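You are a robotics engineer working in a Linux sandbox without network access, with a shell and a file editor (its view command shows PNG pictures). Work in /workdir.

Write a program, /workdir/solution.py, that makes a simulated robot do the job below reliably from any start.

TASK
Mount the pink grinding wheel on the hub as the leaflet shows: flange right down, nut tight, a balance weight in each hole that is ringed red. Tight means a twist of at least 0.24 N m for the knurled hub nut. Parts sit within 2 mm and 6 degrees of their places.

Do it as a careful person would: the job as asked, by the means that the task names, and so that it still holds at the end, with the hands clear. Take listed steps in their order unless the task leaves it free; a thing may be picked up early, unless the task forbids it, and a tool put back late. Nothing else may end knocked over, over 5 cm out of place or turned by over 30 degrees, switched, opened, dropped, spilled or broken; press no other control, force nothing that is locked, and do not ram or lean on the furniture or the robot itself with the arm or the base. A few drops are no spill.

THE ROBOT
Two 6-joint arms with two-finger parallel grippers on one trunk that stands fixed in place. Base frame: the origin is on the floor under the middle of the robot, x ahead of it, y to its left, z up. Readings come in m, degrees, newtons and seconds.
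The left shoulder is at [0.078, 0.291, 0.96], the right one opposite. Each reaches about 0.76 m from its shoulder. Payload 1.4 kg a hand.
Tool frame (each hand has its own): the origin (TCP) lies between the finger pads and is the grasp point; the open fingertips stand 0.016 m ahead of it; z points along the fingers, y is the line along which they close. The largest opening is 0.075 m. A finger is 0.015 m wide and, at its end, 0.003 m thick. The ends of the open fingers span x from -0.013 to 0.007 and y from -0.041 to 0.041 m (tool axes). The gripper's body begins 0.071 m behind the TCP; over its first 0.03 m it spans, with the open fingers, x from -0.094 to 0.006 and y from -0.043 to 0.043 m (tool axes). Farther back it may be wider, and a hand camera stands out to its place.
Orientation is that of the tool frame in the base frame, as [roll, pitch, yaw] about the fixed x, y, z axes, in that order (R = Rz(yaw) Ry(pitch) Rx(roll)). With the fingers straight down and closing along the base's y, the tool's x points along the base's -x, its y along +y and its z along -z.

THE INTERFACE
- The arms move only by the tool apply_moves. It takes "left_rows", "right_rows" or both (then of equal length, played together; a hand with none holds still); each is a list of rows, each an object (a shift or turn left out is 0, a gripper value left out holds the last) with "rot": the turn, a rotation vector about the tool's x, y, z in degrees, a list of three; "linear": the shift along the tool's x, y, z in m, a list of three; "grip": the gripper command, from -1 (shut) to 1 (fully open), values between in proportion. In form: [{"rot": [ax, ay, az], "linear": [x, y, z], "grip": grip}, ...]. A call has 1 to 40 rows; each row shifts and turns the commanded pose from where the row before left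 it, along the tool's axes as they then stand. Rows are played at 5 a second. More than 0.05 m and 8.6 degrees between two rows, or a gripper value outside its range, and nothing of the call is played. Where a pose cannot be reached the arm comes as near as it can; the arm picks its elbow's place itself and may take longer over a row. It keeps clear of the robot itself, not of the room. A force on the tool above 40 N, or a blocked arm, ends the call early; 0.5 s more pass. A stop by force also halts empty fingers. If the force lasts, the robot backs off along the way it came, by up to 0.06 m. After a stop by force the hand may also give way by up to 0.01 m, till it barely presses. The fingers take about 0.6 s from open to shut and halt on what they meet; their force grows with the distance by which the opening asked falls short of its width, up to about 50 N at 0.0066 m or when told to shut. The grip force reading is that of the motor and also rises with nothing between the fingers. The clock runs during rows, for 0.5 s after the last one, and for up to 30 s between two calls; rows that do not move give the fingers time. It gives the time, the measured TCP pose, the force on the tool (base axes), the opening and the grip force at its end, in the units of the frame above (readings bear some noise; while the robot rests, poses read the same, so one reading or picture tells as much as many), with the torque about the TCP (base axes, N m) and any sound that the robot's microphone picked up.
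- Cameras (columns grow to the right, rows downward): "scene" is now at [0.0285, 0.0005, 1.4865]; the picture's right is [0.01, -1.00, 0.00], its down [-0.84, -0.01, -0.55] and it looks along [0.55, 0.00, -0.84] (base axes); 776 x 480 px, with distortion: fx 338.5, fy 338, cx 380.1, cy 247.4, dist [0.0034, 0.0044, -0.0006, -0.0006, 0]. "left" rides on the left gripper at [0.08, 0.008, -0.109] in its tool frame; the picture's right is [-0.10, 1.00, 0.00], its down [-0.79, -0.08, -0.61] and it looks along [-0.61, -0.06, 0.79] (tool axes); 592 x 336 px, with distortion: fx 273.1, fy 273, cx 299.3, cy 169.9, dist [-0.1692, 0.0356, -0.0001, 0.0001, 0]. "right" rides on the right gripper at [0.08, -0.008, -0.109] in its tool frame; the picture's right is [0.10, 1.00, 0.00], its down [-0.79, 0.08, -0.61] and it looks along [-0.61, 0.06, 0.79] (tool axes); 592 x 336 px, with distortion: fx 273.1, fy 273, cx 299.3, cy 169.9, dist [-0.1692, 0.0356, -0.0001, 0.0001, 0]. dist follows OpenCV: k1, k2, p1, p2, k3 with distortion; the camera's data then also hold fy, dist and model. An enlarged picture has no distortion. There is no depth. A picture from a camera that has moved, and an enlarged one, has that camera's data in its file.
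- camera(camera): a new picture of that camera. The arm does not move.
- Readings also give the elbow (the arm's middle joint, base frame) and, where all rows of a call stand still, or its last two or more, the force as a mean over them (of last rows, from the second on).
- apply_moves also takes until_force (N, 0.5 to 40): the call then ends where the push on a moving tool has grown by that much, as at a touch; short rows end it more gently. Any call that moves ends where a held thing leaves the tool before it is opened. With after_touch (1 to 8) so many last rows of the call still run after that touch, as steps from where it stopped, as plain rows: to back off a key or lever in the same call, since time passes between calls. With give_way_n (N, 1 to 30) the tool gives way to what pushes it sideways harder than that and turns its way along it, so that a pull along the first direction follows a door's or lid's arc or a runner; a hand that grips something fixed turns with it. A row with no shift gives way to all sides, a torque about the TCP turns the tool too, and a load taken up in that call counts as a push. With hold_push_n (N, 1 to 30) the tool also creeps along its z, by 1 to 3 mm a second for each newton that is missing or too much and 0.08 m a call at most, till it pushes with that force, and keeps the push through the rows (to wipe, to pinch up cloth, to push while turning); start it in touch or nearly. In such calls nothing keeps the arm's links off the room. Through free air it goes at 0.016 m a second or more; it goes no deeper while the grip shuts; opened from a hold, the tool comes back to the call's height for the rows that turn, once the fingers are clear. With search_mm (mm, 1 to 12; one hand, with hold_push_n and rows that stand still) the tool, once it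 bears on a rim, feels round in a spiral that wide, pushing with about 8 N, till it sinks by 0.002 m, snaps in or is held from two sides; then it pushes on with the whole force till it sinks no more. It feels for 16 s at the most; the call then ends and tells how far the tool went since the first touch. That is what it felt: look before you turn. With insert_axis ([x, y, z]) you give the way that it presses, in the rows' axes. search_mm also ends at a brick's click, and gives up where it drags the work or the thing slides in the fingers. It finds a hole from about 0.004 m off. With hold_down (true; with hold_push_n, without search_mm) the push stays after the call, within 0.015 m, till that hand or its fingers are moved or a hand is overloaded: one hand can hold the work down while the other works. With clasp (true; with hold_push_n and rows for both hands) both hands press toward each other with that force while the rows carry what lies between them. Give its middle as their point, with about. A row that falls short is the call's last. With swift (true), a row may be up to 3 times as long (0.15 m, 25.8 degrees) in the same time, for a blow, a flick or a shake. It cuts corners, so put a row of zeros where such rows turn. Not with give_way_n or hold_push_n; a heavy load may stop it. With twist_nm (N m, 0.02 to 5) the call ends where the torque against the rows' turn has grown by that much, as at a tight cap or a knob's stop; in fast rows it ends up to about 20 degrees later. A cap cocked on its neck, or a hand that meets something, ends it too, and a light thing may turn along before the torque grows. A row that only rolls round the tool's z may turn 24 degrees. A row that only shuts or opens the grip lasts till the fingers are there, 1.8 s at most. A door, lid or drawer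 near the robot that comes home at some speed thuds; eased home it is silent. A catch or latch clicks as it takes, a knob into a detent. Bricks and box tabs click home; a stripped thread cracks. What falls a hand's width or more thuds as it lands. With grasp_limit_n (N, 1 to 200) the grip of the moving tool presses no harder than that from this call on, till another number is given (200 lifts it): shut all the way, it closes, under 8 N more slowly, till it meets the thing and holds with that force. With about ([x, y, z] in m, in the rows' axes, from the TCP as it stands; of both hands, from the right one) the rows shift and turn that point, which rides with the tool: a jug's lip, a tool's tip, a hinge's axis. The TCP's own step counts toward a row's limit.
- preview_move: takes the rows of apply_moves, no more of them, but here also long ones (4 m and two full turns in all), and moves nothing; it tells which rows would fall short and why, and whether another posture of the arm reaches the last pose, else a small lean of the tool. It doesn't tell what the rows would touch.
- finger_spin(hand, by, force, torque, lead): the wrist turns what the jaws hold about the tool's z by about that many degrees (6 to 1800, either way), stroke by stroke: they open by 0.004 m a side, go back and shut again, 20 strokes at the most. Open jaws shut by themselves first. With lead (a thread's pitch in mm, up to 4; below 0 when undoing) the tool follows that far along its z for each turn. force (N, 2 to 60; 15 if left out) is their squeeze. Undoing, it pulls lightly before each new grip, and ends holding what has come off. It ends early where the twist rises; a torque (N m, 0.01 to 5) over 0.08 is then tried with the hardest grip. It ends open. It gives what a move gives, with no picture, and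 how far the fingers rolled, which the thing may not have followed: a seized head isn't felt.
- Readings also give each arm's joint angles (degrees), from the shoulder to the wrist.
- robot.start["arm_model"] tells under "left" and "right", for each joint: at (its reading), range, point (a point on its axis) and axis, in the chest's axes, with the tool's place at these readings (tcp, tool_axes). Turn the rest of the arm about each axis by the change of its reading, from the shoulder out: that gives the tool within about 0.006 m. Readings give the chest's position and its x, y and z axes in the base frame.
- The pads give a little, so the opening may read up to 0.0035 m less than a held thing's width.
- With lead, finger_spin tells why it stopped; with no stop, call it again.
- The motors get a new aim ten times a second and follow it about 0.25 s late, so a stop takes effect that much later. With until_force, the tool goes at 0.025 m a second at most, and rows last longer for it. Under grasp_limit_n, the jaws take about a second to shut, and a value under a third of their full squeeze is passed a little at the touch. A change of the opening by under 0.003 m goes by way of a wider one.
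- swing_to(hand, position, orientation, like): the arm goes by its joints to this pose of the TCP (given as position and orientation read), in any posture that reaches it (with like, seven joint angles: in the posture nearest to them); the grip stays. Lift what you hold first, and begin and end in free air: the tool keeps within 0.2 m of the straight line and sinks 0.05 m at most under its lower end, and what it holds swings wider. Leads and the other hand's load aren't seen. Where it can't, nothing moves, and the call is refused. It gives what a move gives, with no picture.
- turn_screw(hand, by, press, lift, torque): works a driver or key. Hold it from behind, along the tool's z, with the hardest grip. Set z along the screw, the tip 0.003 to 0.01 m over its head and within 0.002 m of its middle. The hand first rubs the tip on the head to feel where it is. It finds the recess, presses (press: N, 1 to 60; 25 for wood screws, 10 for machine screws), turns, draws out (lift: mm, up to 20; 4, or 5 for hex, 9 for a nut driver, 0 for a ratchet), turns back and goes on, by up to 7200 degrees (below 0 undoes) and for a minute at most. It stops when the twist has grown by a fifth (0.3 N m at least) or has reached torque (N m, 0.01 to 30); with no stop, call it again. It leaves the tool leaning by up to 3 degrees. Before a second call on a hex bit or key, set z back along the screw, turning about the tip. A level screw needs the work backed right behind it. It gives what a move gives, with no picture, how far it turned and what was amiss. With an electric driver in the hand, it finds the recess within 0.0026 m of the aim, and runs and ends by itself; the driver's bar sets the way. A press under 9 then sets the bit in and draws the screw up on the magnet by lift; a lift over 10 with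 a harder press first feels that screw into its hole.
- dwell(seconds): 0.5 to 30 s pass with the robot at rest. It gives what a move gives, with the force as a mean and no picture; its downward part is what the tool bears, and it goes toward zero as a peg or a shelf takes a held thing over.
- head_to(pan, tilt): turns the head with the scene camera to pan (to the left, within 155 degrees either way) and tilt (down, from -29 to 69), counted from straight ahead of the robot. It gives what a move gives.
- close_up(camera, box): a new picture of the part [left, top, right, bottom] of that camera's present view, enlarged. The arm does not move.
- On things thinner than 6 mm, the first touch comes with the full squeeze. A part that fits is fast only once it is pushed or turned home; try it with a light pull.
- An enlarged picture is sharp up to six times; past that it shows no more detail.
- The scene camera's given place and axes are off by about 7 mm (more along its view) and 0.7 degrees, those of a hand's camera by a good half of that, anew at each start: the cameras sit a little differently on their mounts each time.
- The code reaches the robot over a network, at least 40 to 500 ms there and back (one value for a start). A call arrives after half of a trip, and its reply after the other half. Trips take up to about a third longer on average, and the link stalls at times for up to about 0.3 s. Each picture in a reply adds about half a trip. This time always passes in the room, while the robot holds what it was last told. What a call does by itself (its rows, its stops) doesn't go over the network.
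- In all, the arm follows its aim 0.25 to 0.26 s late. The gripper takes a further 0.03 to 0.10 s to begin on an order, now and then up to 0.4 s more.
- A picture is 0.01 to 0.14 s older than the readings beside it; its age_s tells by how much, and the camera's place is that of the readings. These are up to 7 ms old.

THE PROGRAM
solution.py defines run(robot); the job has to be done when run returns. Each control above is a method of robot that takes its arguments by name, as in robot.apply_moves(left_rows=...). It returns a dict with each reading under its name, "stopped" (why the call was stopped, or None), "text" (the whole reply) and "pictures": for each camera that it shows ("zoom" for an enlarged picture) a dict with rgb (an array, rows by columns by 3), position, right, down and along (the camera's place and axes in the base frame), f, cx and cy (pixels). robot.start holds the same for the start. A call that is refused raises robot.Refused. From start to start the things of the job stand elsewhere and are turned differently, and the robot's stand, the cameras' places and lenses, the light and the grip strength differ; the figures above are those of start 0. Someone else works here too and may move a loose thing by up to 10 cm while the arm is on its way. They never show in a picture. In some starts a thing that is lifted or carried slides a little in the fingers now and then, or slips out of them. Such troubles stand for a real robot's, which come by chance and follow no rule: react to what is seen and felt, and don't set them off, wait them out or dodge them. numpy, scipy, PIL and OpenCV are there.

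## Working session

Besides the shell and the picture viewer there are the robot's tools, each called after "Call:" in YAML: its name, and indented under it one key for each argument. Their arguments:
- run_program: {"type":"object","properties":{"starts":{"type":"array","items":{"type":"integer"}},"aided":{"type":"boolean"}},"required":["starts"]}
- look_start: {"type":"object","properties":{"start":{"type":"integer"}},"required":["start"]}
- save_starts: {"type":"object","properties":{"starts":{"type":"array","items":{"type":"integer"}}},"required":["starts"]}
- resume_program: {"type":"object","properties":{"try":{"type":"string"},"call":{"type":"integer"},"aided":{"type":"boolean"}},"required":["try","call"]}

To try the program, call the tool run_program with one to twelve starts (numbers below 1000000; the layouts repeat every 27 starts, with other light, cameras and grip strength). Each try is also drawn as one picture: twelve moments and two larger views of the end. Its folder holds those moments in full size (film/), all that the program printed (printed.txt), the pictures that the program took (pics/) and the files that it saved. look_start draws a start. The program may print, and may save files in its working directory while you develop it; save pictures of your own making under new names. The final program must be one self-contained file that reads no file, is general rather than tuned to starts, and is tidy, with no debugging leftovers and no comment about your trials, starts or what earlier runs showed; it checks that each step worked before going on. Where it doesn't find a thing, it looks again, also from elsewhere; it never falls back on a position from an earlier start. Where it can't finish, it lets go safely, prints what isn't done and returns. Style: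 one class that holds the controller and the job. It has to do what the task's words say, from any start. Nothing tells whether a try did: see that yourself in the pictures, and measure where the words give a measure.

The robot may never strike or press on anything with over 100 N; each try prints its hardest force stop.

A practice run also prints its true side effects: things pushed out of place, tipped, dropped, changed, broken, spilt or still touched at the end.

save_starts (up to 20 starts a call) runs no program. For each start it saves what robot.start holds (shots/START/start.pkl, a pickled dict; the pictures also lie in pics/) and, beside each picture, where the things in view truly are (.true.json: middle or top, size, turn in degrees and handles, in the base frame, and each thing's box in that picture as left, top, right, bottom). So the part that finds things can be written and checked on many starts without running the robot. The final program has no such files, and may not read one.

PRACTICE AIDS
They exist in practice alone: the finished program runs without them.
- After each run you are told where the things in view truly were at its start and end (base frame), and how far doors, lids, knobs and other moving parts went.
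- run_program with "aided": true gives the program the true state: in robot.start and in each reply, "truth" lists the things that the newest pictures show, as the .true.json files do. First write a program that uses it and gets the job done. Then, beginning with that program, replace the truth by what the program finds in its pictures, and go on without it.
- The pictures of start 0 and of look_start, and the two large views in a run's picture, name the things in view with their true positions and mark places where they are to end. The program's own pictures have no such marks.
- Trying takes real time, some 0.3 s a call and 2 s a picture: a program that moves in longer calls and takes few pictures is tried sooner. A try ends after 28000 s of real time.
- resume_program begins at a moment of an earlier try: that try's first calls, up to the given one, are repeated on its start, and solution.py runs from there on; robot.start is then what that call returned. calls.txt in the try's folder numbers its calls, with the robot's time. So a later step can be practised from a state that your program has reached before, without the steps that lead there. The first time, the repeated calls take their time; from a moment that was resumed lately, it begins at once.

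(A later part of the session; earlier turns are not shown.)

```bash
cd /workdir; cat src/e_look.py src/f_plan.py
```

```text
    # ------------------------------------------------------------ looking

    def zoom(self, arm, middle, radius):
        """Enlarged view of a ball around middle, by an arm's camera or (None) the scene's."""
        whole = dict(arm.lens, pose=self.tool(arm) @ arm.lens['pose']) if arm else self.scene
        size = np.array(whole['rgb'].shape[1::-1])
        depth = max((middle - whole['pose'][:3, 3]) @ whole['pose'][:3, 2], 0.05)
        half = size * np.clip(radius * whole['f'] / depth / size[1], 1 / 12, 0.48)
        centre = np.clip(project(whole, middle), half, size - half)
        box = np.r_[centre - half, centre + half].round().astype(int).tolist()
        picture = self.robot.close_up(camera=arm.name if arm else 'scene', box=box)
        view = dict(picture['pictures']['zoom'], pose=whole['pose'])
        view['fingers'] = np.zeros(view['rgb'].shape[:2], np.uint8)
        for hand in [arm] if arm else self.arms:
            for piece in hand_pieces(self.opening(hand))[:-2 if arm else None]:
                view['fingers'] |= patch(view, project(view, carry(self.tool(hand), piece)))
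        return view

    def zoom_on(self, arm, body, pose, span):
        points = carry(pose, part_points(body))
        middle = (points.min(0) + points.max(0)) / 2
        return self.zoom(arm, middle, norm(points - middle, axis=1).max() + span)

    def overview(self, pan=0):
        """Parks the arms and pictures the part of the bench that they can reach."""
        for arm in self.arms:
            self.park(arm)
        self.note(self.robot.head_to(pan=pan, tilt=55))
        self.scene = as_view(self.robot.camera(camera='scene')['pictures']['scene'])
        return self.zoom(None, np.array([0.5, 0.05, self.bench]), 0.3)

    def restings(self, name):
        """Poses in which a part may rest over a point of the bench, the usual ones first."""
        spins = turn('z', np.arange(0, 360, 12))
        return dict(
            hub=[[turn('z', 180)]],
            wheel=[shift(z=0.074) @ spins[:15] @ turn('y', 90), [shift(z=0.008)]],
            flange=[spins[:4]],
            nut=[[np.eye(4)]],
            weight=[[np.eye(4)], spins @ shift(-0.014, 0, 0.006) @ turn('y', 90)])[kind(name)]

    def examine(self, name, view, pixel):
        """Fits a part at a spot of the overview: its pose and the share of edges matched."""
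        _, _, height, span = CUES[kind(name)]
        body, spot = self.shapes[name], on_level(view, pixel, self.bench + height)
        close = self.zoom(None, spot, 1.9 * span)
        prior = belief((30, 30, 4) if span < 0.02 else 30, (1.5, 1.5, 30))
        fits = []
        for restings in self.restings(name):
            guesses = [shift(*spot[:2], self.bench) @ resting for resting in restings]
            cradled = name == 'wheel' and tilt(guesses[0]) > 45
            others = [(CRADLE, shift(*guesses[0][:3, 3]))] if cradled else []
            pose, matched, _ = locate([close], body, guesses, span, prior, others)
            if body['mark']:
                pose = face_mark(close, body, pose)
                pose, matched, _ = refine([close], body, pose, upright(pose), prior)
            fits.append((pose, matched))
        return max(fits, key=lambda fit: fit[1])

    def find(self, name, view):
        """Looks for a part among the blobs of its colour that nothing known explains."""
        colour, radius, _, _ = CUES[kind(name)]
        places = on_level(view, np.indices(view['rgb'].shape[1::-1]).T, self.bench)[..., :2]
        within = np.any([norm(places - arm.base[:2], axis=2) < 0.78 for arm in self.arms], 0)
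        values = tint(view, colour) * (within & ~self.leaflet(view))
        for other, pose in self.poses.items():
            values *= ~patch(view, project(view, carry(pose, part_points(self.shapes[other]))))
        for pixel in spots(values, radius * view['f'] / 0.85, 5):
            pose, matched = self.examine(name, view, pixel)
            if matched > MATCHED:
                self.poses[name] = pose
                return True
        return False

    @staticmethod
    def leaflet(view):
        """Mask of the white card that stands behind the work."""
        white = tint(view, WHITE, 3)[:len(view['rgb']) // 2]
        cards = [patch(view, card) for card in regions(white > 0.7 * np.percentile(white, 99), 3)]
        return np.any([card for card in cards if card.sum() > max(map(np.sum, cards)) / 3], 0)

    def survey(self):
        """Finds the hub, how far the job has got, the loose parts and what else is in the way."""
        self.poses = {name: pose for name, pose in self.poses.items()
                      if name in ('hub', *self.mounted)}
        for pan in (0, 20, -20):
            view = self.overview(pan)
            if 'hub' not in self.poses and not self.find('hub', view):
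                continue
            self.bench = self.poses['hub'][2, 3]
            self.take_stock()
            for name in PARTS:
                if name not in self.poses:
                    self.find(name, view)
            self.note_clutter(view)
            if len(self.poses) == len(self.shapes):
                break

    def note_clutter(self, view):
        """Covers the leaflet, the block and the wheel's cradle with posts."""
        card = self.leaflet(view)
        foot = [(u, np.flatnonzero(card[:, u])[-1]) for u in np.flatnonzero(card.any(0))[::20]]
        self.clutter = [(x + 0.025 + height / 3, y, 0.03, self.bench + height + 0.04)
                        for x, y, _ in on_level(view, foot, self.bench)
                        for height in (0, 0.08, 0.16, 0.24)]
        for block in regions((tint(view, YELLOW, 2) > 0.22) & ~card, 15)[:1]:
            rim = on_level(view, block[::9], self.bench + 0.022)
            self.clutter += [(x, y, 0.004, z) for x, y, z in rim]
            for name in (self.poses.keys() - self.mounted) & {*PARTS[3:]}:    # these may stand in it
                foot = on_level(view, project(view, self.poses[name][:3, 3]), self.bench + 0.015)
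                if (ConvexHull(rim[:, :2]).equations @ (*foot[:2], 1)).max() < -0.008:
                    self.poses[name][:3, 3] = foot
        if 'wheel' in self.poses and tilt(self.poses['wheel']) > 45:
            line = carry(self.poses['wheel'], [(0, y, 0) for y in (-0.05, -0.017, 0.017, 0.05)])
            self.cradle = [(x, y, 0.028, self.bench + 0.044) for x, y, _ in line]
        self.clutter += self.cradle

    def take_stock(self):
        """Counts the next part as mounted if the scene camera shows it in its place."""
        if 'flange' in self.mounted:    # it may turn within its play
            self.poses['flange'] = self.inspect('flange')[0]
        for name in PARTS[len(self.mounted):][:1]:
            pose, down = self.inspect(name)
            if pose is not None:
                self.poses[name] = pose
            self.threaded = down and name == 'nut'
            if down and (name != 'nut' or self.tight):
                self.mounted.append(name)
        if 'flange' in self.mounted and not self.ringed:
            self.find_rings()

    def inspect(self, name):
        """A part's pose on the hub (None if it isn't there), and whether it is down."""
        seat, body, top = self.seat(name), self.shapes[name], RIMS[kind(name)][0][0] / 1000
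        others = [(self.shapes[other], self.poses[other]) for other in ('hub', *self.mounted)
                  if other != name]
        guesses, degrees = [shift(z=top / 2) @ seat], 0.2
        if name in ('wheel', 'flange') and name not in self.mounted:    # these can jam askew
            spins, degrees = turn('z', np.arange(0, 360, 60)), 10
            guesses += list(guesses[0] @ spins @ turn('x', 12) @ inv(spins))
        view = self.zoom_on(None, body, guesses[0], top / 3)
        pose, _, _ = locate([view], body, guesses, top / 2, belief(10, (degrees, degrees, 3)), others)
        ray = (pose - view['pose'])[:3, 3]
        pose = shift(*ray * ((seat - pose)[:2, 3] @ ray[:2]) / (ray[:2] @ ray[:2])) @ pose
        prior = belief((0.05, 2, 5), (degrees, degrees, 3))
        pose, matched, _ = refine([view], body, pose, pose, prior, others)
        _, aside, height = (pose - seat)[:3, 3] * 1000
        log('INSPECT',name,'q %.2f aside %.1f height %.1f tilt %.1f yaw %.1f'%(matched,aside,height,tilt(pose),heading(inv(seat)@pose)))
        there = matched > 0.55 and abs(aside) < 1.5 + 150 * top
        if name in self.mounted or there and -4 < height < DEPTHS[kind(name)][2] and tilt(pose) < 3:
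            rest = shift(z=height / 1000 * (name == 'nut' and not self.tight))
            return seat @ rest @ turn('z', heading(inv(seat) @ pose)), True
        return pose if there and height > 0 else None, False

    def find_rings(self):
        """Notes which holes of the mounted flange are ringed red."""
        pose = self.poses['flange']
        circle = carry(turn('z', np.arange(0, 360, 20)), [(5.2, 0, 10)])[:, 0]
        reds = redness(self.zoom_on(None, self.shapes['flange'], pose, 0.005), pose,
                       [circle + (x, y, 0) for x, y in FLANGE_HOLES])
        log('REDS',reds)
        self.ringed = [FLANGE_HOLES[i] for i in np.argsort(reds)[-2:]]

    def calibrate(self, arm):
        """Learns from the fingers where the camera sits, and from the hub where the arm is."""
        self.grip(arm, 0.075)
        hub, body = self.poses['hub'], self.shapes['hub']
        azimuths, leans = np.meshgrid(np.arange(-90, 91, 5), (20, 30, 40))
        poses = shift(*hub[:3, 3] + (0, 0, 0.06)) @ leaning(azimuths, leans) @ shift(0.03, 0, -0.17)
        for roll in (-30, 30, 0, -50, 50):
            options = self.joints_for(arm, poses).reshape(-1, 6)
            ease = np.minimum(margin(options), 15) - np.nan_to_num(abs(options[:, 5] - roll))
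            self.travel(arm, options[ease.argmax()])
            if not arm.sightings and not self.find_fingers(arm):
                continue
            wrist = self.tool(arm) @ inv(HAND)
            errors = [0] if arm.sightings else [-12, -6, 0, 6, 12]
            guesses = [wrist @ turn('x', x) @ turn('y', y) @ inv(wrist) @ hub
                       for x in errors for y in errors]
            for view_span, span in ((0.04 + max(errors) / 300, 0.03), (0.005, 0.005)):
                view = self.zoom_on(arm, body, np.mean(guesses, 0), view_span)
                seen, matched, _ = locate([view], body, guesses, span, belief(30, 6))
                guesses = [seen]
            if matched > 0.6:
                self.reconcile(arm, seen, hub)
            if len(arm.sightings) == 2:
                break
        self.park(arm)
        if not arm.sightings:
            raise RuntimeError(f'the {arm.name} camera does not find the hub')

    def find_fingers(self, arm):
        tool = self.tool(arm)
        view = self.zoom(arm, carry(tool, (-0.01, 0, -0.01)), 0.036)
        view.pop('fingers')
        seen, matched, _ = locate([view], finger_shape(self.opening(arm)), [tool], 0.025,
                                  belief(10, 0.1))
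        if matched > MATCHED:
            arm.lens['pose'] = inv(seen) @ view['pose']
        return matched > MATCHED

    def reconcile(self, arm, seen, known):
        """Fits the arm's joint zeros and place to all its sightings of things known."""
        arm.sightings.append((self.joints(arm), inv(self.tool(arm)) @ seen, known))
        scale = 1 / np.r_[[0.002] * 3, np.radians([0.6] * 3)]

        def misfit(x):
            return np.concatenate([x[:6] / 2, x[6:] / 0.015] + [
                gap(shift(*x[6:]) @ forward(arm, joints + x[:6]) @ relative, pose) * scale
                for joints, relative, pose in arm.sightings])

        best = least_squares(misfit, np.zeros(9)).x
        arm.zero = best[:6]
        arm.offset = arm.stand = shift(*best[6:])

    # ------------------------------------------------------------ planning

    def awkwardness(self, name, poses, opening, rise=0.05):
        """For each arm, the cost of working at tool poses: near joint limits or other things."""
        stations = np.array([poses, poses @ shift(z=-0.035), shift(z=rise) @ poses])
        costs = np.zeros((len(self.arms), *poses.shape[:-2]))
        for arm, cost in zip(self.arms, costs):
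            joints = self.joints_for(arm, stations)
            spare = np.fmin(margin(joints).min(0), 500 * pedestal_gap(arm, joints[0]) - 2)
            cost += np.exp((8 - spare) / 3.5)
            near = spare > -15
            if near.any():
                room = self.room(arm, joints[:, near], opening, name, 0.15).min(0)
                cost[near] += (np.exp((0.004 - room) / 0.002)
                               + ((joints[0, near, 4:] / (70, 120)) ** 2).sum(1))
        return costs

    def plan(self, name):
        """Cheapest way to carry a part: cost, arm, grasp, and the part's pose at the end.

        Only the flange has to end at a given turn; it may be set down on the way for a new grip.
        """
        start, (options, lean_costs) = self.poses[name], grasps(name)
        seats, cants = self.seat(name) @ options, [0]
        if name == 'wheel':
            cants = [0, -5, 5]    # the play in its cradle extends the reach
            # Unless it hangs straight down it swivels; held aslant it leaves room under the hand.
            lean_costs = lean_costs + (norm((start @ options - start)[..., :2, 3], axis=2)
                                       * (tilt(start) > 45) / 0.012) ** 2
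            seats = seats @ turn('x', 3 * seats[..., 2, 1])
            seats[..., 2, 3] += 0.009
        taking = lean_costs + np.min([
            self.awkwardness(name, start @ options @ turn('x', cant), OPENINGS[kind(name)]) + abs(cant)
            for cant in cants], 0)
        giving = self.awkwardness(name, seats, RELEASES[kind(name)])
        ways = [(seats, giving, turns, 0) for turns in range(1 if name == 'flange' else len(options))]
        if name == 'flange':
            stops = self.free_spot(name) @ options
            stopping = self.awkwardness(name, stops, OPENINGS[name])
            ways += [(stops, stopping, turns,
                      10 + (np.roll(stopping, -turns, 1) + giving + lean_costs).min())
                     for turns in range(len(options))]
        totals = np.array([taking + np.roll(costs, -turns, 1) + rest for _, costs, turns, rest in ways])
        way, arm, i, j = np.unravel_index(totals.argmin(), totals.shape)
        tools, _, turns, _ = ways[way]
        end = np.roll(tools, -turns, 0)[i, j] @ inv(options[i, j])
        return totals.min(), self.arms[arm], options[i, j], end

    def pair_weights(self):
        """Pairs the two weights with the two holes in the easier way."""
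        pairings, costs = (self.ringed, self.ringed[::-1]), []
        for self.ringed in pairings:
            costs.append(sum(self.plan(name)[0] for name in PARTS[3:] if name in self.poses))
        self.ringed = pairings[np.argmin(costs)]

    def free_spot(self, name):
        """A clear place on the bench, in easy reach and among the things that stand there."""
        posts = np.array(self.clutter + [post for other in self.poses.keys() - {name}
                                         for post in posts_of(self.shapes[other], self.poses[other])])
        things = np.array([pose[:2, 3] for pose in self.poses.values()] + [c[:2] for c in self.cradle])
        places = np.stack(np.meshgrid(*np.linspace(things.min(0), things.max(0), 30).T), -1)
        places = places.reshape(-1, 2)
        space = (norm(places[:, None] - posts[:, :2], axis=2) - posts[:, 2]).min(1)
        reach = np.min([abs(norm(places - arm.base[:2], axis=1) - 0.4) for arm in self.arms], 0)
        merit = np.minimum(space, 0.09) - 0.1 * reach - 0.1 * np.abs(places[:, 1])
        return shift(*places[merit.argmax()], self.bench)

    def seat(self, name):
        if kind(name) == 'weight':
            x, y = self.ringed[PARTS.index(name) - 3]
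            return self.poses['flange'] @ shift(x / 1000, y / 1000, SEATS['weight'] - SEATS['flange'])
        return self.poses['hub'] @ shift(z=SEATS[name])
```

```bash
cd /workdir; cat src/g_handle.py src/h_nut.py src/i_job.py
```

```text
    # ------------------------------------------------------------ handling

    def home_in(self, arm, name, span):
        """Ties the arm to a loose part by a look with its camera."""
        body, pose = self.shapes[name], self.poses[name]
        others = [(self.shapes[other], self.poses[other]) for other in self.poses.keys() - {name}]
        if name == 'wheel' and tilt(pose) > 45:
            others.append((CRADLE, shift(*pose[:3, 3])))
        view = self.zoom_on(arm, body, pose, span)
        seen, matched, _ = locate([view], body, [pose], span, belief(span * 1000, 1.5), others)
        if body['mark']:
            seen = face_mark(view, body, seen, 3)
        if matched < MATCHED or np.degrees(norm(gap(pose, seen)[3:])) > 12:
            raise RuntimeError(f'the {name} is not where it was')
        arm.offset = shift(*pose[:3, 3] - seen[:3, 3]) @ arm.offset

    def pick(self, arm, name, grasp, span):
        """Grips a part that lies within span of where it was seen, and lifts it."""
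        self.grip(arm, 0.075)
        goal, short = [self.tool(arm, self.nearest_joints(arm, self.poses[name] @ grasp @ shift(z=z)))
                       for z in (0, -0.035)]
        lookout = shift(z=0.02) @ short
        edge_on = name == 'wheel'    # from the grasp itself its face does not show
        if edge_on:
            lookout = shift(z=0.03) @ lookout @ shift(y=0.09 * np.sign(goal[2, 1] - goal[0, 1] / 2))
        look = None if edge_on else lambda: self.home_in(arm, name, 0.008)
        self.travel(arm, self.nearest_joints(arm, lookout))
        self.home_in(arm, name, span)
        self.grip(arm, OPENINGS[kind(name)])
        self.straight(arm, short)
        self.settle(arm, short, 2.5, 5, look=look)
        arm.engaged = True
        self.straight(arm, goal @ shift(z=-0.001))
        self.settle(arm, goal, 1.5 if edge_on else 0.8, look=look)
        self.grip(arm, 0)
        if abs(self.opening(arm) + 0.001 - WIDTHS[kind(name)]) > 0.003:
            raise RuntimeError(f'the fingers missed the {name}')
        arm.held, arm.hold = name, inv(grasp)
        arm.origin = arm.offset, self.poses[name]
        self.lift(arm, self.poses[name][2, 3] + 0.055)

    def lift(self, arm, height):
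        """Raises the held part straight up to that height."""
        goal = self.tool(arm) @ arm.hold
        goal[2, 3] = height
        for _ in range(3):
            if (self.tool(arm) @ arm.hold)[2, 3] < height - 0.008:
                self.straight(arm, goal @ inv(arm.hold))

    def take_bearings(self, arm, span):
        """Ties the arm to the hub by a look at it and at what is on it."""
        body, hub, stack = self.shapes['hub'], self.poses['hub'], ['hub', *self.mounted[:2]]
        for name in stack[1:]:
            body = stacked(body, self.shapes[name], SEATS[name] * 1000)
        others = [(self.shapes[name], self.tool(arm) @ arm.hold if name == arm.held else pose)
                  for name, pose in self.poses.items() if name not in stack]
        for span in (span, 3 * span):
            views = [self.zoom_on(arm, self.shapes[stack[-1]], self.poses[stack[-1]], span)]
            known, prior = hub, belief(span * 1000, 1)
            seen, matched, _ = locate(views, body, [hub], span, prior, others)
            if 'flange' in stack:    # the wheel has play, so the last word goes to the flange
                known, hidden_by = self.poses['flange'], [*others, (body, seen)]
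                seen = seen @ shift(z=SEATS['flange'])
                seen, _, _ = refine(views, self.shapes['flange'], seen, seen, prior, hidden_by, [3] * 3)
            if matched > MATCHED:
                arm.offset = known @ inv(seen) @ arm.offset
                return
        raise RuntimeError(f'the {arm.name} camera does not find the hub')

    def check_hold(self, arm, span):
        """Finds how the part now lies in the fingers."""
        body, tool = self.shapes[arm.held], self.tool(arm)
        guess = tool @ arm.hold
        others = [(self.shapes[name], self.poses[name]) for name in ('hub', *self.mounted)]
        for span, swivels in ((span, [0]), (0.02, [-30, -15, 0, 15, 30])):
            view = self.zoom_on(None if arm.held == 'wheel' else arm, body, guess, span)
            prior = belief((span * 1000, 1.5, span * 1000), (3, 8, 3), tool)
            pose, matched, _ = locate([view], body, tool @ turn('y', swivels) @ arm.hold, span,
                                      prior, others)
            if matched > MATCHED:
                arm.hold = inv(tool) @ pose
                return
        raise RuntimeError(f'the {arm.held} does not show in the fingers')

    def sight(self, arm, span=0.005):
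        """The held part's pose by a fresh look at it and at the hub."""
        self.take_bearings(arm, span)
        self.check_hold(arm, span)
        return self.tool(arm) @ arm.hold

    def enter(self, arm, rim, across):
        """Lines the held part up over a rim that it meets in that pose, and lets it past."""
        for _ in range(5):
            above = shift(*(0, 0, -0.001) - self.dip_step(arm, 0.0045)[1]) @ rim
            self.settle(arm, above, across, 2.5, 1.5, lambda: self.sight(arm))
            self.dip(arm, 0.012)
            if self.sight(arm)[2, 3] < rim[2, 3] - 0.0023:
                return
            self.work_in(arm, shift(z=-0.006) @ rim)
            if self.sight(arm)[2, 3] < rim[2, 3] - 0.0023:
                return
            self.straight(arm, shift(z=0.012) @ rim @ inv(arm.hold))
        raise RuntimeError(f'the {arm.held} does not go on')

    @staticmethod
    def unload(arm):
        """Forgets the hand's load; gives its name."""
        name, arm.held, arm.hold = arm.held, None, np.eye(4)
        arm.bias, arm.doubt = np.zeros(6), np.tile(np.eye(2) * 0.1, (6, 1, 1))
        return name

    def release(self, arm):
        self.poses[arm.held] = self.tool(arm) @ arm.hold
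        self.ease(arm)
        name = self.unload(arm)
        self.ease(arm)
        self.grip(arm, RELEASES[kind(name)])
        self.back_out(arm)

    def back_out(self, arm):
        self.straight(arm, self.tool(arm) @ shift(z=-0.035))
        arm.engaged = False

    def place(self, arm, end):
        """Carries the held part to the hub and lets it down as far as it goes."""
        seat, (aim, enough, _) = self.seat(arm.held), DEPTHS[kind(arm.held)]
        end = shift(*(seat - end)[:3, 3]) @ end
        rims = [(shift(*self.poses['hub'][:2, 0] * aside / 1000, height / 1000) @ end, across)
                for height, aside, across in RIMS[kind(arm.held)]]
        over = shift(z=0.025) @ rims[0][0] @ inv(arm.hold)
        arm.offset = arm.stand
        self.travel(arm, self.nearest_joints(arm, shift(z=0.03) @ over))
        self.straight(arm, over)
        self.sight(arm, 0.015)
        for rim, across in rims:
            self.enter(arm, rim, across)
        for _ in range(3):
            if (self.tool(arm) @ arm.hold - seat)[2, 3] > enough / 1000:
                self.work_in(arm, shift(z=aim / 1000) @ end)
                self.sight(arm)
        self.release(arm)

    def set_down(self, arm, pose):
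        """Puts the held part down on the bench, feeling for it."""
        self.travel(arm, self.nearest_joints(arm, shift(z=0.06) @ pose @ inv(arm.hold)))
        self.straight(arm, shift(z=0.015) @ pose @ inv(arm.hold))
        for depth in (0, 0.007, 0.014, 0.021):
            self.work_in(arm, shift(z=-depth) @ pose)
            if (self.tool(arm) @ arm.hold - pose)[2, 3] > 0.005 - depth:
                break
        self.release(arm)

    # ------------------------------------------------------------ the nut

    def longest_stroke(self):
        """The arm, and its grasps in clockwise order, that turn the nut farthest in one go."""
        options, lean_costs = grasps('nut')
        free = self.awkwardness('nut', self.poses['nut'] @ options, OPENINGS['nut'], 0.02) < 4
        strokes = []
        for arm, first, lean in np.argwhere(free):
            turns = first - np.arange(len(options))
            turns = turns[:free[arm, turns, lean].argmin()]
            strokes.append((len(turns) - 3 * lean_costs[lean], self.arms[arm], options[turns, lean]))
        return max(strokes, key=lambda stroke: stroke[0])[1:]

    def twist_to(self, arm, poses, limit):
        """Turns the gripped nut through tool poses: the torque then read, or None if stopped."""
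        commands, _ = self.lead(arm, np.vstack([self.joints(arm), self.joints_for(arm, poses)]))
        if not self.play(arm, self.pace(arm, commands[1:], 1) + [commands[-1]] * 2, twist_nm=limit):
            return self.state[arm.name + '_moment'][2]

    def stroke(self, arm, poses, enough):
        """One clockwise stroke with the nut gripped anew; as twist_to.

        Given a torque that is enough, it goes step by step and ends there.
        """
        self.grip(arm, 0)
        if abs(self.opening(arm) - WIDTHS['nut']) > 0.003:
            raise RuntimeError('the fingers missed the nut')
        for part in poses[1:, None] if enough else [poses[1:]]:
            torque = self.twist_to(arm, part, 2 * TWIST if enough else TWIST / 2)
            if torque is None or enough and torque > enough:
                break
        self.ease(arm)
        self.grip(arm, OPENINGS['nut'])
        return torque

    def screw(self):
        """Runs the nut down its thread and tightens it."""
        arm, grips = self.longest_stroke()
        self.grip(arm, OPENINGS['nut'])
        self.travel(arm, self.joints_for(arm, self.poses['nut'] @ grips[0] @ shift(z=-0.035)))
        self.take_bearings(arm, 0.02)
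        arm.engaged = True
        self.straight(arm, self.poses['nut'] @ grips[0])
        idle, enough = [0.15], None    # what the joints' friction alone makes the torque read
        for _ in range(int(MOST_TURNS * 48 / len(grips))):
            self.settle(arm, self.poses['nut'] @ grips[0], 2.5, 2, 3, lambda: self.follow_nut(arm))
            poses = self.poses['nut'] @ grips
            torque = self.stroke(arm, shift(z=-0.001) @ poses, enough)
            if enough and torque is not None and torque > enough:
                self.follow_nut(arm)
                self.tight = (self.poses['nut'] - self.seat('nut'))[2, 3] < 0.0015
                return self.back_out(arm)
            if torque is None or torque > np.median(idle) + TWIST / 3:
                enough = np.median(idle) + TWIST
            else:
                idle, enough = idle + [torque], None
            reached = norm(poses - self.tool(arm), axis=(1, 2)).argmin()
            self.follow(arm, self.joints_for(arm, poses[reached::-1]))
        raise RuntimeError('the nut does not get tight')

    def follow_nut(self, arm):
        """Looks how far down its thread the nut has come."""
        self.take_bearings(arm, 0.006)
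        guess = self.seat('nut')
        guess[2, 3] = self.poses['nut'][2, 3]
        view = self.zoom_on(arm, self.shapes['nut'], guess, 0.006)
        pose, matched, _ = locate([view], self.shapes['nut'], [guess], 0.004, belief((0.05, 0.05, 4), 0.3))
        if matched > 0.3:
            self.poses['nut'] = pose

    # ------------------------------------------------------------ the job

    def advance(self, name, tries):
        """Does the next thing that a part needs."""
        for missing in {'hub', name} - self.poses.keys():
            raise RuntimeError(f'the {missing} is nowhere to be seen')
        for arm in self.arms:
            if not arm.sightings:
                self.calibrate(arm)
        if name == 'nut' and self.threaded:
            return self.screw()
        if name == 'first weight':
            self.pair_weights()
        cost, arm, grasp, end = self.plan(name)
        log('PLAN',name,'%.1f'%cost,arm.name,'lean %.0f'%(180-tilt(grasp)),self.joints_for(arm,self.poses[name]@grasp).round(),self.joints_for(arm,end@grasp).round(),end[:3,3]*1000)
        if cost > 5000:
            raise RuntimeError(f'there is no safe way to grip the {name}')
        self.pick(arm, name, grasp, min(0.015 + 0.005 * tries, 0.04))
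        if norm((end - self.seat(name))[:2, 3]) < 0.01:
            self.place(arm, end)
        else:
            self.set_down(arm, end)

    def let_go(self, arm):
        """Frees a hand after a failed step; what it holds goes back where it came from."""
        if arm.held:
            self.lift(arm, self.seat(arm.held)[2, 3] + RIMS[kind(arm.held)][0][0] / 1000 + 0.02)
            arm.offset, pose = arm.origin
            self.set_down(arm, pose)
        elif arm.engaged:
            self.grip(arm, max(self.opening(arm), min(self.opening(arm) + 0.015, 0.044)))
            self.back_out(arm)

    def work(self):
        tries = dict.fromkeys(PARTS, 0)
        while max(tries.values()) <= MOST_TRIES:
            name = PARTS[len(self.mounted)]
            tries[name] += 1
            try:
                for arm in self.arms:
                    self.let_go(arm)
                self.survey()
                if len(self.mounted) == len(PARTS):
                    return print('Done: wheel, flange, nut and both weights are mounted.')
                name = PARTS[len(self.mounted)]
                if tries[name] <= MOST_TRIES:
                    self.advance(name, tries[name])
            except (RuntimeError, self.robot.Refused) as problem:
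                log('PROBLEM',problem)
                print(f'While mounting the {name}: {problem}.')
        for arm in self.arms:
            with suppress(RuntimeError, self.robot.Refused):
                self.let_go(arm)
                self.park(arm)
        print('Not mounted:', ', '.join(PARTS[len(self.mounted):]))


def run(robot):
    WheelMounter(robot).work()
```

```bash
cd /workdir; cat src/b_vision.py; cat tools/dev.py; cat tools/lib.py; cat tools/build.sh
```

```text
# ---------------------------------------------------------------- pictures
# A view is a picture's dict with 'pose' (right, down, along, position) added.

RED, BLUE, YELLOW, WHITE = (1, -2, 1), (-1, 0, 1), (-1, 3, -2), (-2, 0, 3)    # see tint


def as_view(picture, frame=np.eye(4)):
    pose = np.eye(4)
    pose[:3] = np.transpose([picture[key] for key in ('right', 'down', 'along', 'position')])
    return dict(picture, pose=inv(frame) @ pose)


def project(view, points):
    local = (points - view['pose'][:3, 3]) @ view['pose'][:3, :3]
    flat = local[..., :2] / np.maximum(local[..., 2:], 0.01)
    k1, k2 = view.get('dist', (0, 0))[:2]
    r2 = (flat ** 2).sum(-1, keepdims=True)
    return flat * (1 + k1 * r2 + k2 * r2 ** 2) * view['f'] + (view['cx'], view['cy'])


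def on_level(view, pixels, height):
    """Where the rays through pixels of an undistorted view meet a level plane."""
    flat = (np.asarray(pixels, float) - (view['cx'], view['cy'])) / view['f']
    rays = np.concatenate([flat, np.ones_like(flat[..., :1])], -1) @ view['pose'][:3, :3].T
    return view['pose'][:3, 3] + rays * (height - view['pose'][2, 3]) / rays[..., 2:]


def sample(image, pixels):
    grid = pixels.reshape(len(pixels), -1, 2).astype(np.float32)
    values = cv2.remap(image, grid[..., 0], grid[..., 1], cv2.INTER_LINEAR,
                       borderMode=cv2.BORDER_REPLICATE)
    return values.reshape(pixels.shape[:-1] + image.shape[2:])


def visible(view, points, bodies):
    """Which points neither the fingers nor any (shape, pose) of bodies hide."""
    rays = view['pose'][:3, 3] - points
    rays /= norm(rays, axis=1, keepdims=True)
    probes = points[:, None] + rays[:, None] * np.geomspace(0.0005, 0.13, 44)[:, None]
    hidden = np.zeros(len(points), bool)
    for body, pose in bodies:
        local = carry(inv(pose), probes) * 1000
        radius = np.hypot(local[..., 0], local[..., 1])
        for bore, profile in body['solids']:
            outer, heights = np.transpose(profile)
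            inside = radius < np.interp(local[..., 2], heights, outer, 0, 0) - 0.03
            hidden |= (inside & (radius >= bore)).any(1)
    if 'fingers' in view:
        hidden |= sample(view['fingers'], project(view, points)) > 0
    return ~hidden


def outline(view, body, pose, others=()):
    """Points on a shape's visible edges, their pixels and the edges' normals there."""
    eye = carry(inv(pose), view['pose'][:3, 3]) * 1000
    density = view['f'] / norm(eye) / 5
    points, tangents, lines = [], [], list(body['lines'])
    for r, z, x, y in body['rings']:
        a = np.linspace(0, 2 * np.pi, int(np.clip(2 * np.pi * r * density, 10, 140)), False)
        points.append(np.c_[x + r * np.cos(a), y + r * np.sin(a), z + 0 * a])
        tangents.append(np.c_[-np.sin(a), np.cos(a), 0 * a])
    for r, low, high in body['sides']:
        for side in (-1, 1):
            a = np.arctan2(eye[1], eye[0]) + side * np.arccos(r / max(r, norm(eye[:2])))
            lines.append([(r * np.cos(a), r * np.sin(a), z) for z in (low, high)])
    for corners in map(np.array, lines):
        for a, b in zip(corners, corners[1:]):
            count = int(np.clip(norm(b - a) * density, 2, 30))
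            points.append(np.linspace(a, b, count + 2)[1:-1])
            tangents.append(np.tile((b - a) / norm(b - a), (count, 1)))
    points = carry(pose, np.vstack(points) / 1000)
    shown = visible(view, points, [(body, pose), *others])
    points, tangents = points[shown], np.vstack(tangents)[shown] @ pose[:3, :3].T
    pixels = project(view, points)
    normals = (project(view, points + 1e-5 * tangents) - pixels)[:, ::-1] * (1, -1)
    return points, pixels, normals / (norm(normals, axis=1, keepdims=True) + 1e-12)


def toned(rgb):
    return cv2.GaussianBlur(16 * np.sqrt(rgb.astype(np.float32) + 8), (0, 0), 0.7)


def edge_offsets(view, pixels, normals, reach):
    """Distance along each normal to the likeliest edge, and that edge's weight."""
    if 'toned' not in view:
        view['toned'] = toned(view['rgb'])
    steps = np.arange(-reach - 1, reach + 1.1, 0.5)
    across = pixels[:, None] + normals[:, None] * steps[:, None]
    along = (normals[:, ::-1] * (1, -1))[:, None]
    colour = sum(sample(view['toned'], across + along * d) for d in (-2, 0, 2)) / 3
    slope = norm(colour[:, 2:] - colour[:, :-2], axis=2)
    before, here, after, steps = slope[:, :-2], slope[:, 1:-1], slope[:, 2:], steps[2:-2]
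    peaks = (here > before) & (here >= after) & (here > 2.5)
    best = (peaks * np.sqrt(here) * np.exp(-(steps / reach) ** 2)).argmax(1)
    at = np.arange(len(pixels)), best
    fine = 0.25 * (before - after)[at] / np.minimum((before + after - 2 * here)[at], -1e-6)
    return np.where(peaks[at], steps[best] + fine, 0), peaks[at] * np.minimum(here[at] / 10, 1)


def edge_equations(view, body, pose, others, reach):
    points, pixels, normals = outline(view, body, pose, others)
    height, width = view['rgb'].shape[:2]
    inside = ((pixels > 2) & (pixels < (width - 3, height - 3))).all(1)
    points, pixels, normals = points[inside], pixels[inside], normals[inside]
    if not len(points):
        return np.zeros((0, 6)), np.zeros(0), np.zeros(0)
    pull = np.stack([((project(view, points + step) - pixels) * normals).sum(1) * 1e6
                     for step in np.eye(3) * 1e-6], 1)
    return (np.c_[pull, np.cross(points - pose[:3, 3], pull)],
            *edge_offsets(view, pixels, normals, reach))


def refine(views, body, pose, expected, prior, others=(), reaches=(9, 7, 5, 4, 3, 2.5, 2.5)):
    """Fits a shape to the edges near it: pose, share of matched edge, information."""
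    for reach in reaches:
        parts = [edge_equations(view, body, pose, others, reach) for view in views]
        rows, offsets, weights = map(np.concatenate, zip(*parts))
        step = np.zeros(6)
        for spread in reach * np.array([0.5, 0.5, 0.25, 0.25, 0.25]):
            trust = weights / (1 + ((offsets - rows @ step) / spread) ** 2) ** 2 / spread
            information = rows.T @ (rows * trust[:, None])
            step = np.linalg.solve(information + prior,
                                   rows.T @ (trust * offsets) + prior @ gap(pose, expected))
        pose = moved(pose, step)
    matched = np.sqrt(weights) @ (np.abs(offsets - rows @ step) < 0.9)
    return pose, matched / (len(weights) + 10), information


def edge_maps(view):
    """At half size, how clearly an edge faces each of twelve directions."""
    if 'edges' not in view:
        image = toned(cv2.resize(view['rgb'], None, fx=0.5, fy=0.5, interpolation=cv2.INTER_AREA))
        dx, dy = cv2.Sobel(image, -1, 1, 0) / 8, cv2.Sobel(image, -1, 0, 1) / 8
        power = (dx ** 2 + dy ** 2).sum(2) + 1e-6
        shares = [((dx * np.cos(a) + dy * np.sin(a)) ** 2).sum(2) / power
                  for a in np.arange(12, dtype=np.float32) * np.float32(np.pi / 12)]
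        view['edges'] = [cv2.GaussianBlur(share ** 4 * power / (power + 12), (0, 0), 1)
                         for share in shares]
    return view['edges']


def slide(view, body, pose, span, others=()):
    """Best matches of a shape shifted across and along the view by up to span."""
    eye, axes = view['pose'][:3, 3], view['pose'][:3, :3]
    depth = (pose[:3, 3] - eye) @ axes[:, 2]
    half = int(np.clip(span * view['f'] / depth / 2, 2, 110))
    maps = [np.pad(edges, half, constant_values=0.15) for edges in edge_maps(view)]
    size, found = np.array(view['edges'][0].shape[::-1]), []
    count = min(int(span / depth / 0.03), 4)
    for scale in 1 + 0.03 * np.arange(-count, count + 1):
        trial = shift(*(pose[:3, 3] - eye) * (scale - 1)) @ pose
        points, pixels, normals = outline(view, body, trial, others)
        cells = np.round(pixels / 2 - 0.25).astype(int)
        inside = ((cells >= 0) & (cells < size)).all(1)
        if inside.sum() < 8:
            continue
        bins = np.round(np.arctan2(normals[:, 1], normals[:, 0]) / np.pi * 12).astype(int) % 12
        score = sum(maps[k][v:v + 2 * half + 1, u:u + 2 * half + 1]
                    for (u, v), k in zip(cells[inside], bins[inside])) / inside.sum()
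        v, u = np.unravel_index(score.argmax(), score.shape)
        metres = 2 * (points[inside].mean(0) - eye) @ axes[:, 2] / view['f']
        found.append((score.max(), shift(*axes[:, :2] @ (u - half, v - half) * metres) @ trial))
    return found


def locate(views, body, guesses, span, prior, others=()):
    """Searches around each guess, then refines the best matches; as refine."""
    found = [(score, pose, guess) for guess in guesses
             for score, pose in slide(views[0], body, guess, span, others)]
    found = sorted(found, key=lambda match: -match[0])[:3] or [(0, guesses[0], guesses[0])]
    return max((refine(views, body, pose, guess, prior, others) for _, pose, guess in found),
               key=lambda fit: fit[1])


def tint(view, mix, blur=1.0):
    """A mix of the logarithms of red, green and blue, counted from the picture's median."""
    smooth = cv2.GaussianBlur(view['rgb'].astype(np.float32), (0, 0), blur)
    values = np.log(smooth + 10) @ np.float32(mix)
    return values - np.median(values)


def patch(view, pixels):
    """Mask of the convex patch around pixels."""
    mask = np.zeros(view['rgb'].shape[:2], np.uint8)
    cv2.fillConvexPoly(mask, cv2.convexHull(np.int32(pixels)), 1)
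    return cv2.dilate(mask, np.ones((7, 7), np.uint8)) > 0


def spots(values, size, count):
    """Pixels of the strongest blobs of about that radius."""
    score = cv2.GaussianBlur(values, (0, 0), size / 2) - cv2.GaussianBlur(values, (0, 0), size * 1.5)
    for _ in range(count):
        _, strength, _, pixel = cv2.minMaxLoc(score)
        if strength > 0.04:
            yield pixel
        cv2.circle(score, pixel, int(2 * size), 0, -1)


def regions(mask, least):
    """Pixels of a mask's connected regions that are wider than least, largest first."""
    mask = cv2.morphologyEx(np.uint8(mask), cv2.MORPH_OPEN, np.ones((least, least), np.uint8))
    contours, _ = cv2.findContours(mask, cv2.RETR_EXTERNAL, cv2.CHAIN_APPROX_NONE)
    return [contour[:, 0] for contour in sorted(contours, key=cv2.contourArea, reverse=True)]


def redness(view, pose, points):
    """Mean redness over each group of points, given in millimetres in a part's frame."""
    return sample(tint(view, RED), project(view, carry(pose, np.array(points) / 1000))).mean(-1)


def face_mark(view, body, pose, degrees=None):
    """The pose turned about its axis so that the shape's red mark lies on the one seen."""
    x, z, pitch = body['mark']
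    spins = turn('z', np.arange(0, 360, degrees or pitch))
    marks = carry(spins, [(x + d, 0, z) for d in (-1, 0, 1)])
    return pose @ spins[redness(view, pose, marks).argmax()]

# ======== dev hooks
import pickle,time,traceback,os
np.set_printoptions(precision=2,suppress=True,linewidth=200)
_LOG=[None];_N=[0];_M=[None];_FITS=[]
def log(*a):
    if _LOG[0] is None: _LOG[0]=open('log.txt','w')
    print(f'[{_N[0]} t{_M[0].state["t"] if _M[0] else 0}]',*a,file=_LOG[0],flush=True)
def mm(step): return np.r_[step[:3]*1000,np.degrees(step[3:])].round(1)
class _Count:
    def __init__(s,r): s.r=r;s.start=r.start;s.Refused=r.Refused
    def __getattr__(s,n):
        def f(**k):
            _N[0]+=1
            r=getattr(s.r,n)(**k)
            extra=[l for l in r.get('text','').split('\n') if l and not l.startswith(('t:','stops so','left_','right_','chest','head pan','left joints','right joints'))]
            if extra and n not in('close_up','camera'): log('TEXT',n,extra)
            if r.get('truth'): s.truth=r['truth']
            return r
        return f
_init=WheelMounter.__init__
def _i(self,robot):
    _LOG[0]=None;_N[0]=0;_init(self,_Count(robot));_M[0]=self
WheelMounter.__init__=_i
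_locate=locate
def locate(views,body,guesses,span,prior,others=()):
    r=_locate(views,body,guesses,span,prior,others)
    nm=([k for k,v in _M[0].shapes.items() if v is body]+['x'])[0].split()[-1]
    log('  fit',nm,'q %.2f'%r[1],'d',mm(gap(guesses[0],r[0])),'at',(r[0][:3,3]*1000).round(1),'tilt %.1f'%tilt(r[0]))
    ims=[]
    for v in views:
        im=v['rgb'][...,::-1].copy()
        for P,c in((guesses[0],(255,0,255)),(r[0],(0,255,0))):
            for u,w in outline(v,body,P,others)[1][::(3 if c[0] else 1)]:
                if 0<=u<im.shape[1]-1 and 0<=w<im.shape[0]-1: im[int(w):int(w)+2,int(u):int(u)+2]=c
        ims.append(cv2.resize(im,(592,336)) if len(views)>1 else im)
    cv2.imwrite('fit%04d_%s.jpg'%(_N[0],nm),np.hstack(ims))
    if KEEP: pickle.dump(([{k:x for k,x in v.items() if k not in('toned','edges')} for v in views],body,guesses,span,prior,others),open('fit%04d_%s.pkl'%(_N[0],nm),'wb'))
    return r
KEEP=False
def _wrap(name,after=None,before=None):
    f=getattr(WheelMounter,name,None)
    if f is None: return
    def g(self,*a,**k):
        b=before(self,*a,**k) if before else None
        r=f(self,*a,**k)
        if after: after(self,r,b,*a,**k)
        return r
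    setattr(WheelMounter,name,g)
_wrap('tap',lambda s,r,b,arm,step:log('    tap',step,'got',s.joints(arm)-b),lambda s,arm,step:s.joints(arm))
_wrap('follow',lambda s,r,b,arm,path,*a,**k:log('    follow',arm.name[0],len(np.atleast_2d(path)),s.joints(arm).round(0),'err',s.joints(arm)-np.atleast_2d(path)[-1],'bias',arm.bias.round(1),'lag',arm.lag.round(1)))
_wrap('settle',lambda s,r,b,arm,goal,*a,**k:log('  settle',_N[0]-b,'calls, left',mm(gap(s.tool(arm)@arm.hold,goal))),lambda *a,**k:_N[0])
_wrap('sight',lambda s,r,b,arm,*a:log('  SIGHT from seat',mm(gap(s.seat(arm.held),r))[:3],'axis',np.degrees(r[:2,2]*np.sign(r[2,2])).round(1),'yaw %.1f'%heading(inv(s.seat(arm.held))@r)))
_wrap('dip',lambda s,r,b,arm,d:log('    dip',d,'got',s.joints(arm)-b,'lead',arm.command-s.joints(arm)-s.sag(arm,s.joints(arm))),lambda s,arm,d:s.joints(arm))
_wrap('work_in',lambda s,r,b,arm,d:log('    work_in got',s.joints(arm)-b,'lead',arm.command-s.joints(arm)-s.sag(arm,s.joints(arm))),lambda s,arm,d:s.joints(arm))
_wrap('twist_to',lambda s,r,b,arm,p,*k:log('  TWIST',len(p),r if r is None else round(r,2),'Mz',s.state[arm.name+'_moment'][2],'nut h %.1f'%((s.poses['nut']-s.seat('nut'))[2,3]*1000)))
_wrap('seated',lambda s,r,b,n:log('SEATED',n,r))
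_wrap('grip',lambda s,r,b,arm,*a,**k:log('  grip',a,s.opening(arm),s.state[arm.name+'_grasp_force']))
_wrap('reconcile',lambda s,r,b,arm,*a:log('  reconcile',arm.zero,arm.offset[:3,3]*1000,'res',[mm(gap(s.tool(arm,q)@x,p)) for q,x,p in arm.sightings]))
for _n in('survey','calibrate','pick','place','screw','set_down','release'):
    _wrap(_n,None,lambda s,*a,_n=_n,**k:log(_n.upper(),[getattr(x,'name',x) for x in a if not isinstance(x,np.ndarray)]))
def checkpoint(m,tag):
    pickle.dump({k:v for k,v in m.__dict__.items() if k not in('robot','state')},open(f'cp_{tag}.pkl','wb'));log('CHECKPOINT',tag)
def restore(robot,path,n=0):
    m=WheelMounter.__new__(WheelMounter);m.__dict__=pickle.load(open(path,'rb'));m.robot=_Count(robot);m.state=robot.start;_M[0]=m;_N[0]=n;return m
def truth(m,cam='scene',names=('wheel','flange','nut','weight')):
    r=m.robot.camera(camera=cam);t=r.get('truth') or []
    t=t['things'] if isinstance(t,dict) else t
    for x in t:
        if x['name'].split()[-1] in names: log('TRUTH',x['name'],x['centre'],'yaw',x['yaw'],'tilt',x['tilt'])
def _cp(m,tag):
    d={k:v for k,v in m.__dict__.items() if k not in('robot','state')};d['state']={k:v for k,v in m.state.items() if k!='pictures'}
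    pickle.dump(d,open(f'cp{_N[0]:04d}_{tag}.pkl','wb'))
_wrap('advance',None,lambda s,name,*a:_cp(s,name.split()[0]))
import glob,pickle,sys
exec(''.join(open(f).read() for f in sorted(glob.glob('/workdir/src/*.py'))))
np.set_printoptions(precision=2,suppress=True,linewidth=170)
def mkview(p,frame=np.eye(4)):
    v=dict(p);T=np.eye(4);T[:3]=np.c_[p['right'],p['down'],p['along'],p['position']];v['pose']=frame@T;return v
def overlay(view,items,sc=2):
    im=cv2.resize(view['rgb'][...,::-1],None,fx=sc,fy=sc,interpolation=cv2.INTER_CUBIC)
    for body,pose,others,col in items:
        for u,v in outline(view,body,pose,others)[1]:
            if abs(u)<1e4 and abs(v)<1e4: cv2.circle(im,(int((u+.5)*sc),int((v+.5)*sc)),1,col,-1)
    return im
def load(path):
    m=WheelMounter.__new__(WheelMounter);m.__dict__=pickle.load(open(path,'rb'));return m
#!/bin/bash
# build.sh            -> final solution.py
# build.sh dev [e.py] -> with logging hooks (and an experiment's run())
cd /workdir
if [ "$1" = dev ]; then cat src/*.py tools/dev.py $2 > solution.py; else cat src/*.py > solution.py; fi
python3 -c "import ast;ast.parse(open('solution.py').read())"
```

```bash
cd /workdir; ls data data/plan tools runs | head -150
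```

```text
data:
004_start7
007_start7
009_start7
cp
fits
geo.pkl
ov
over
plan
prev.pkl

data/plan:
s1.pkl
s17.pkl
s2.pkl
s20.pkl
s21.pkl
s24.pkl
s26.pkl
s8.pkl

runs:
020_start4
021_start0
021_start9
022_start9
023_start4
023_start9
024_start3
024_start4
025_start3
026_start3
027_start4
028_start4
029_start4
030_start4
031_start4
032_start4
033_start16
033_start18
034_start18
035_start16
035_start18
036_start0
036_start1
036_start10
036_start11
036_start13
036_start14
036_start3
036_start5
037_start3
038_start12
038_start15
038_start17
038_start19
038_start2
038_start21
038_start23
038_start4
038_start6
038_start7
038_start8
038_start9
039_start1
039_start17
039_start2
039_start20
039_start21
039_start24
039_start26
039_start8

tools:
build.sh
dev.py
e_two.py
e_wheel.py
ed.py
exp_base.py
kin.py
lay.py
layouts.py
lg.sh
lib.py
m.py
mont.py
plan_test.py
sm.py
vis.py
```

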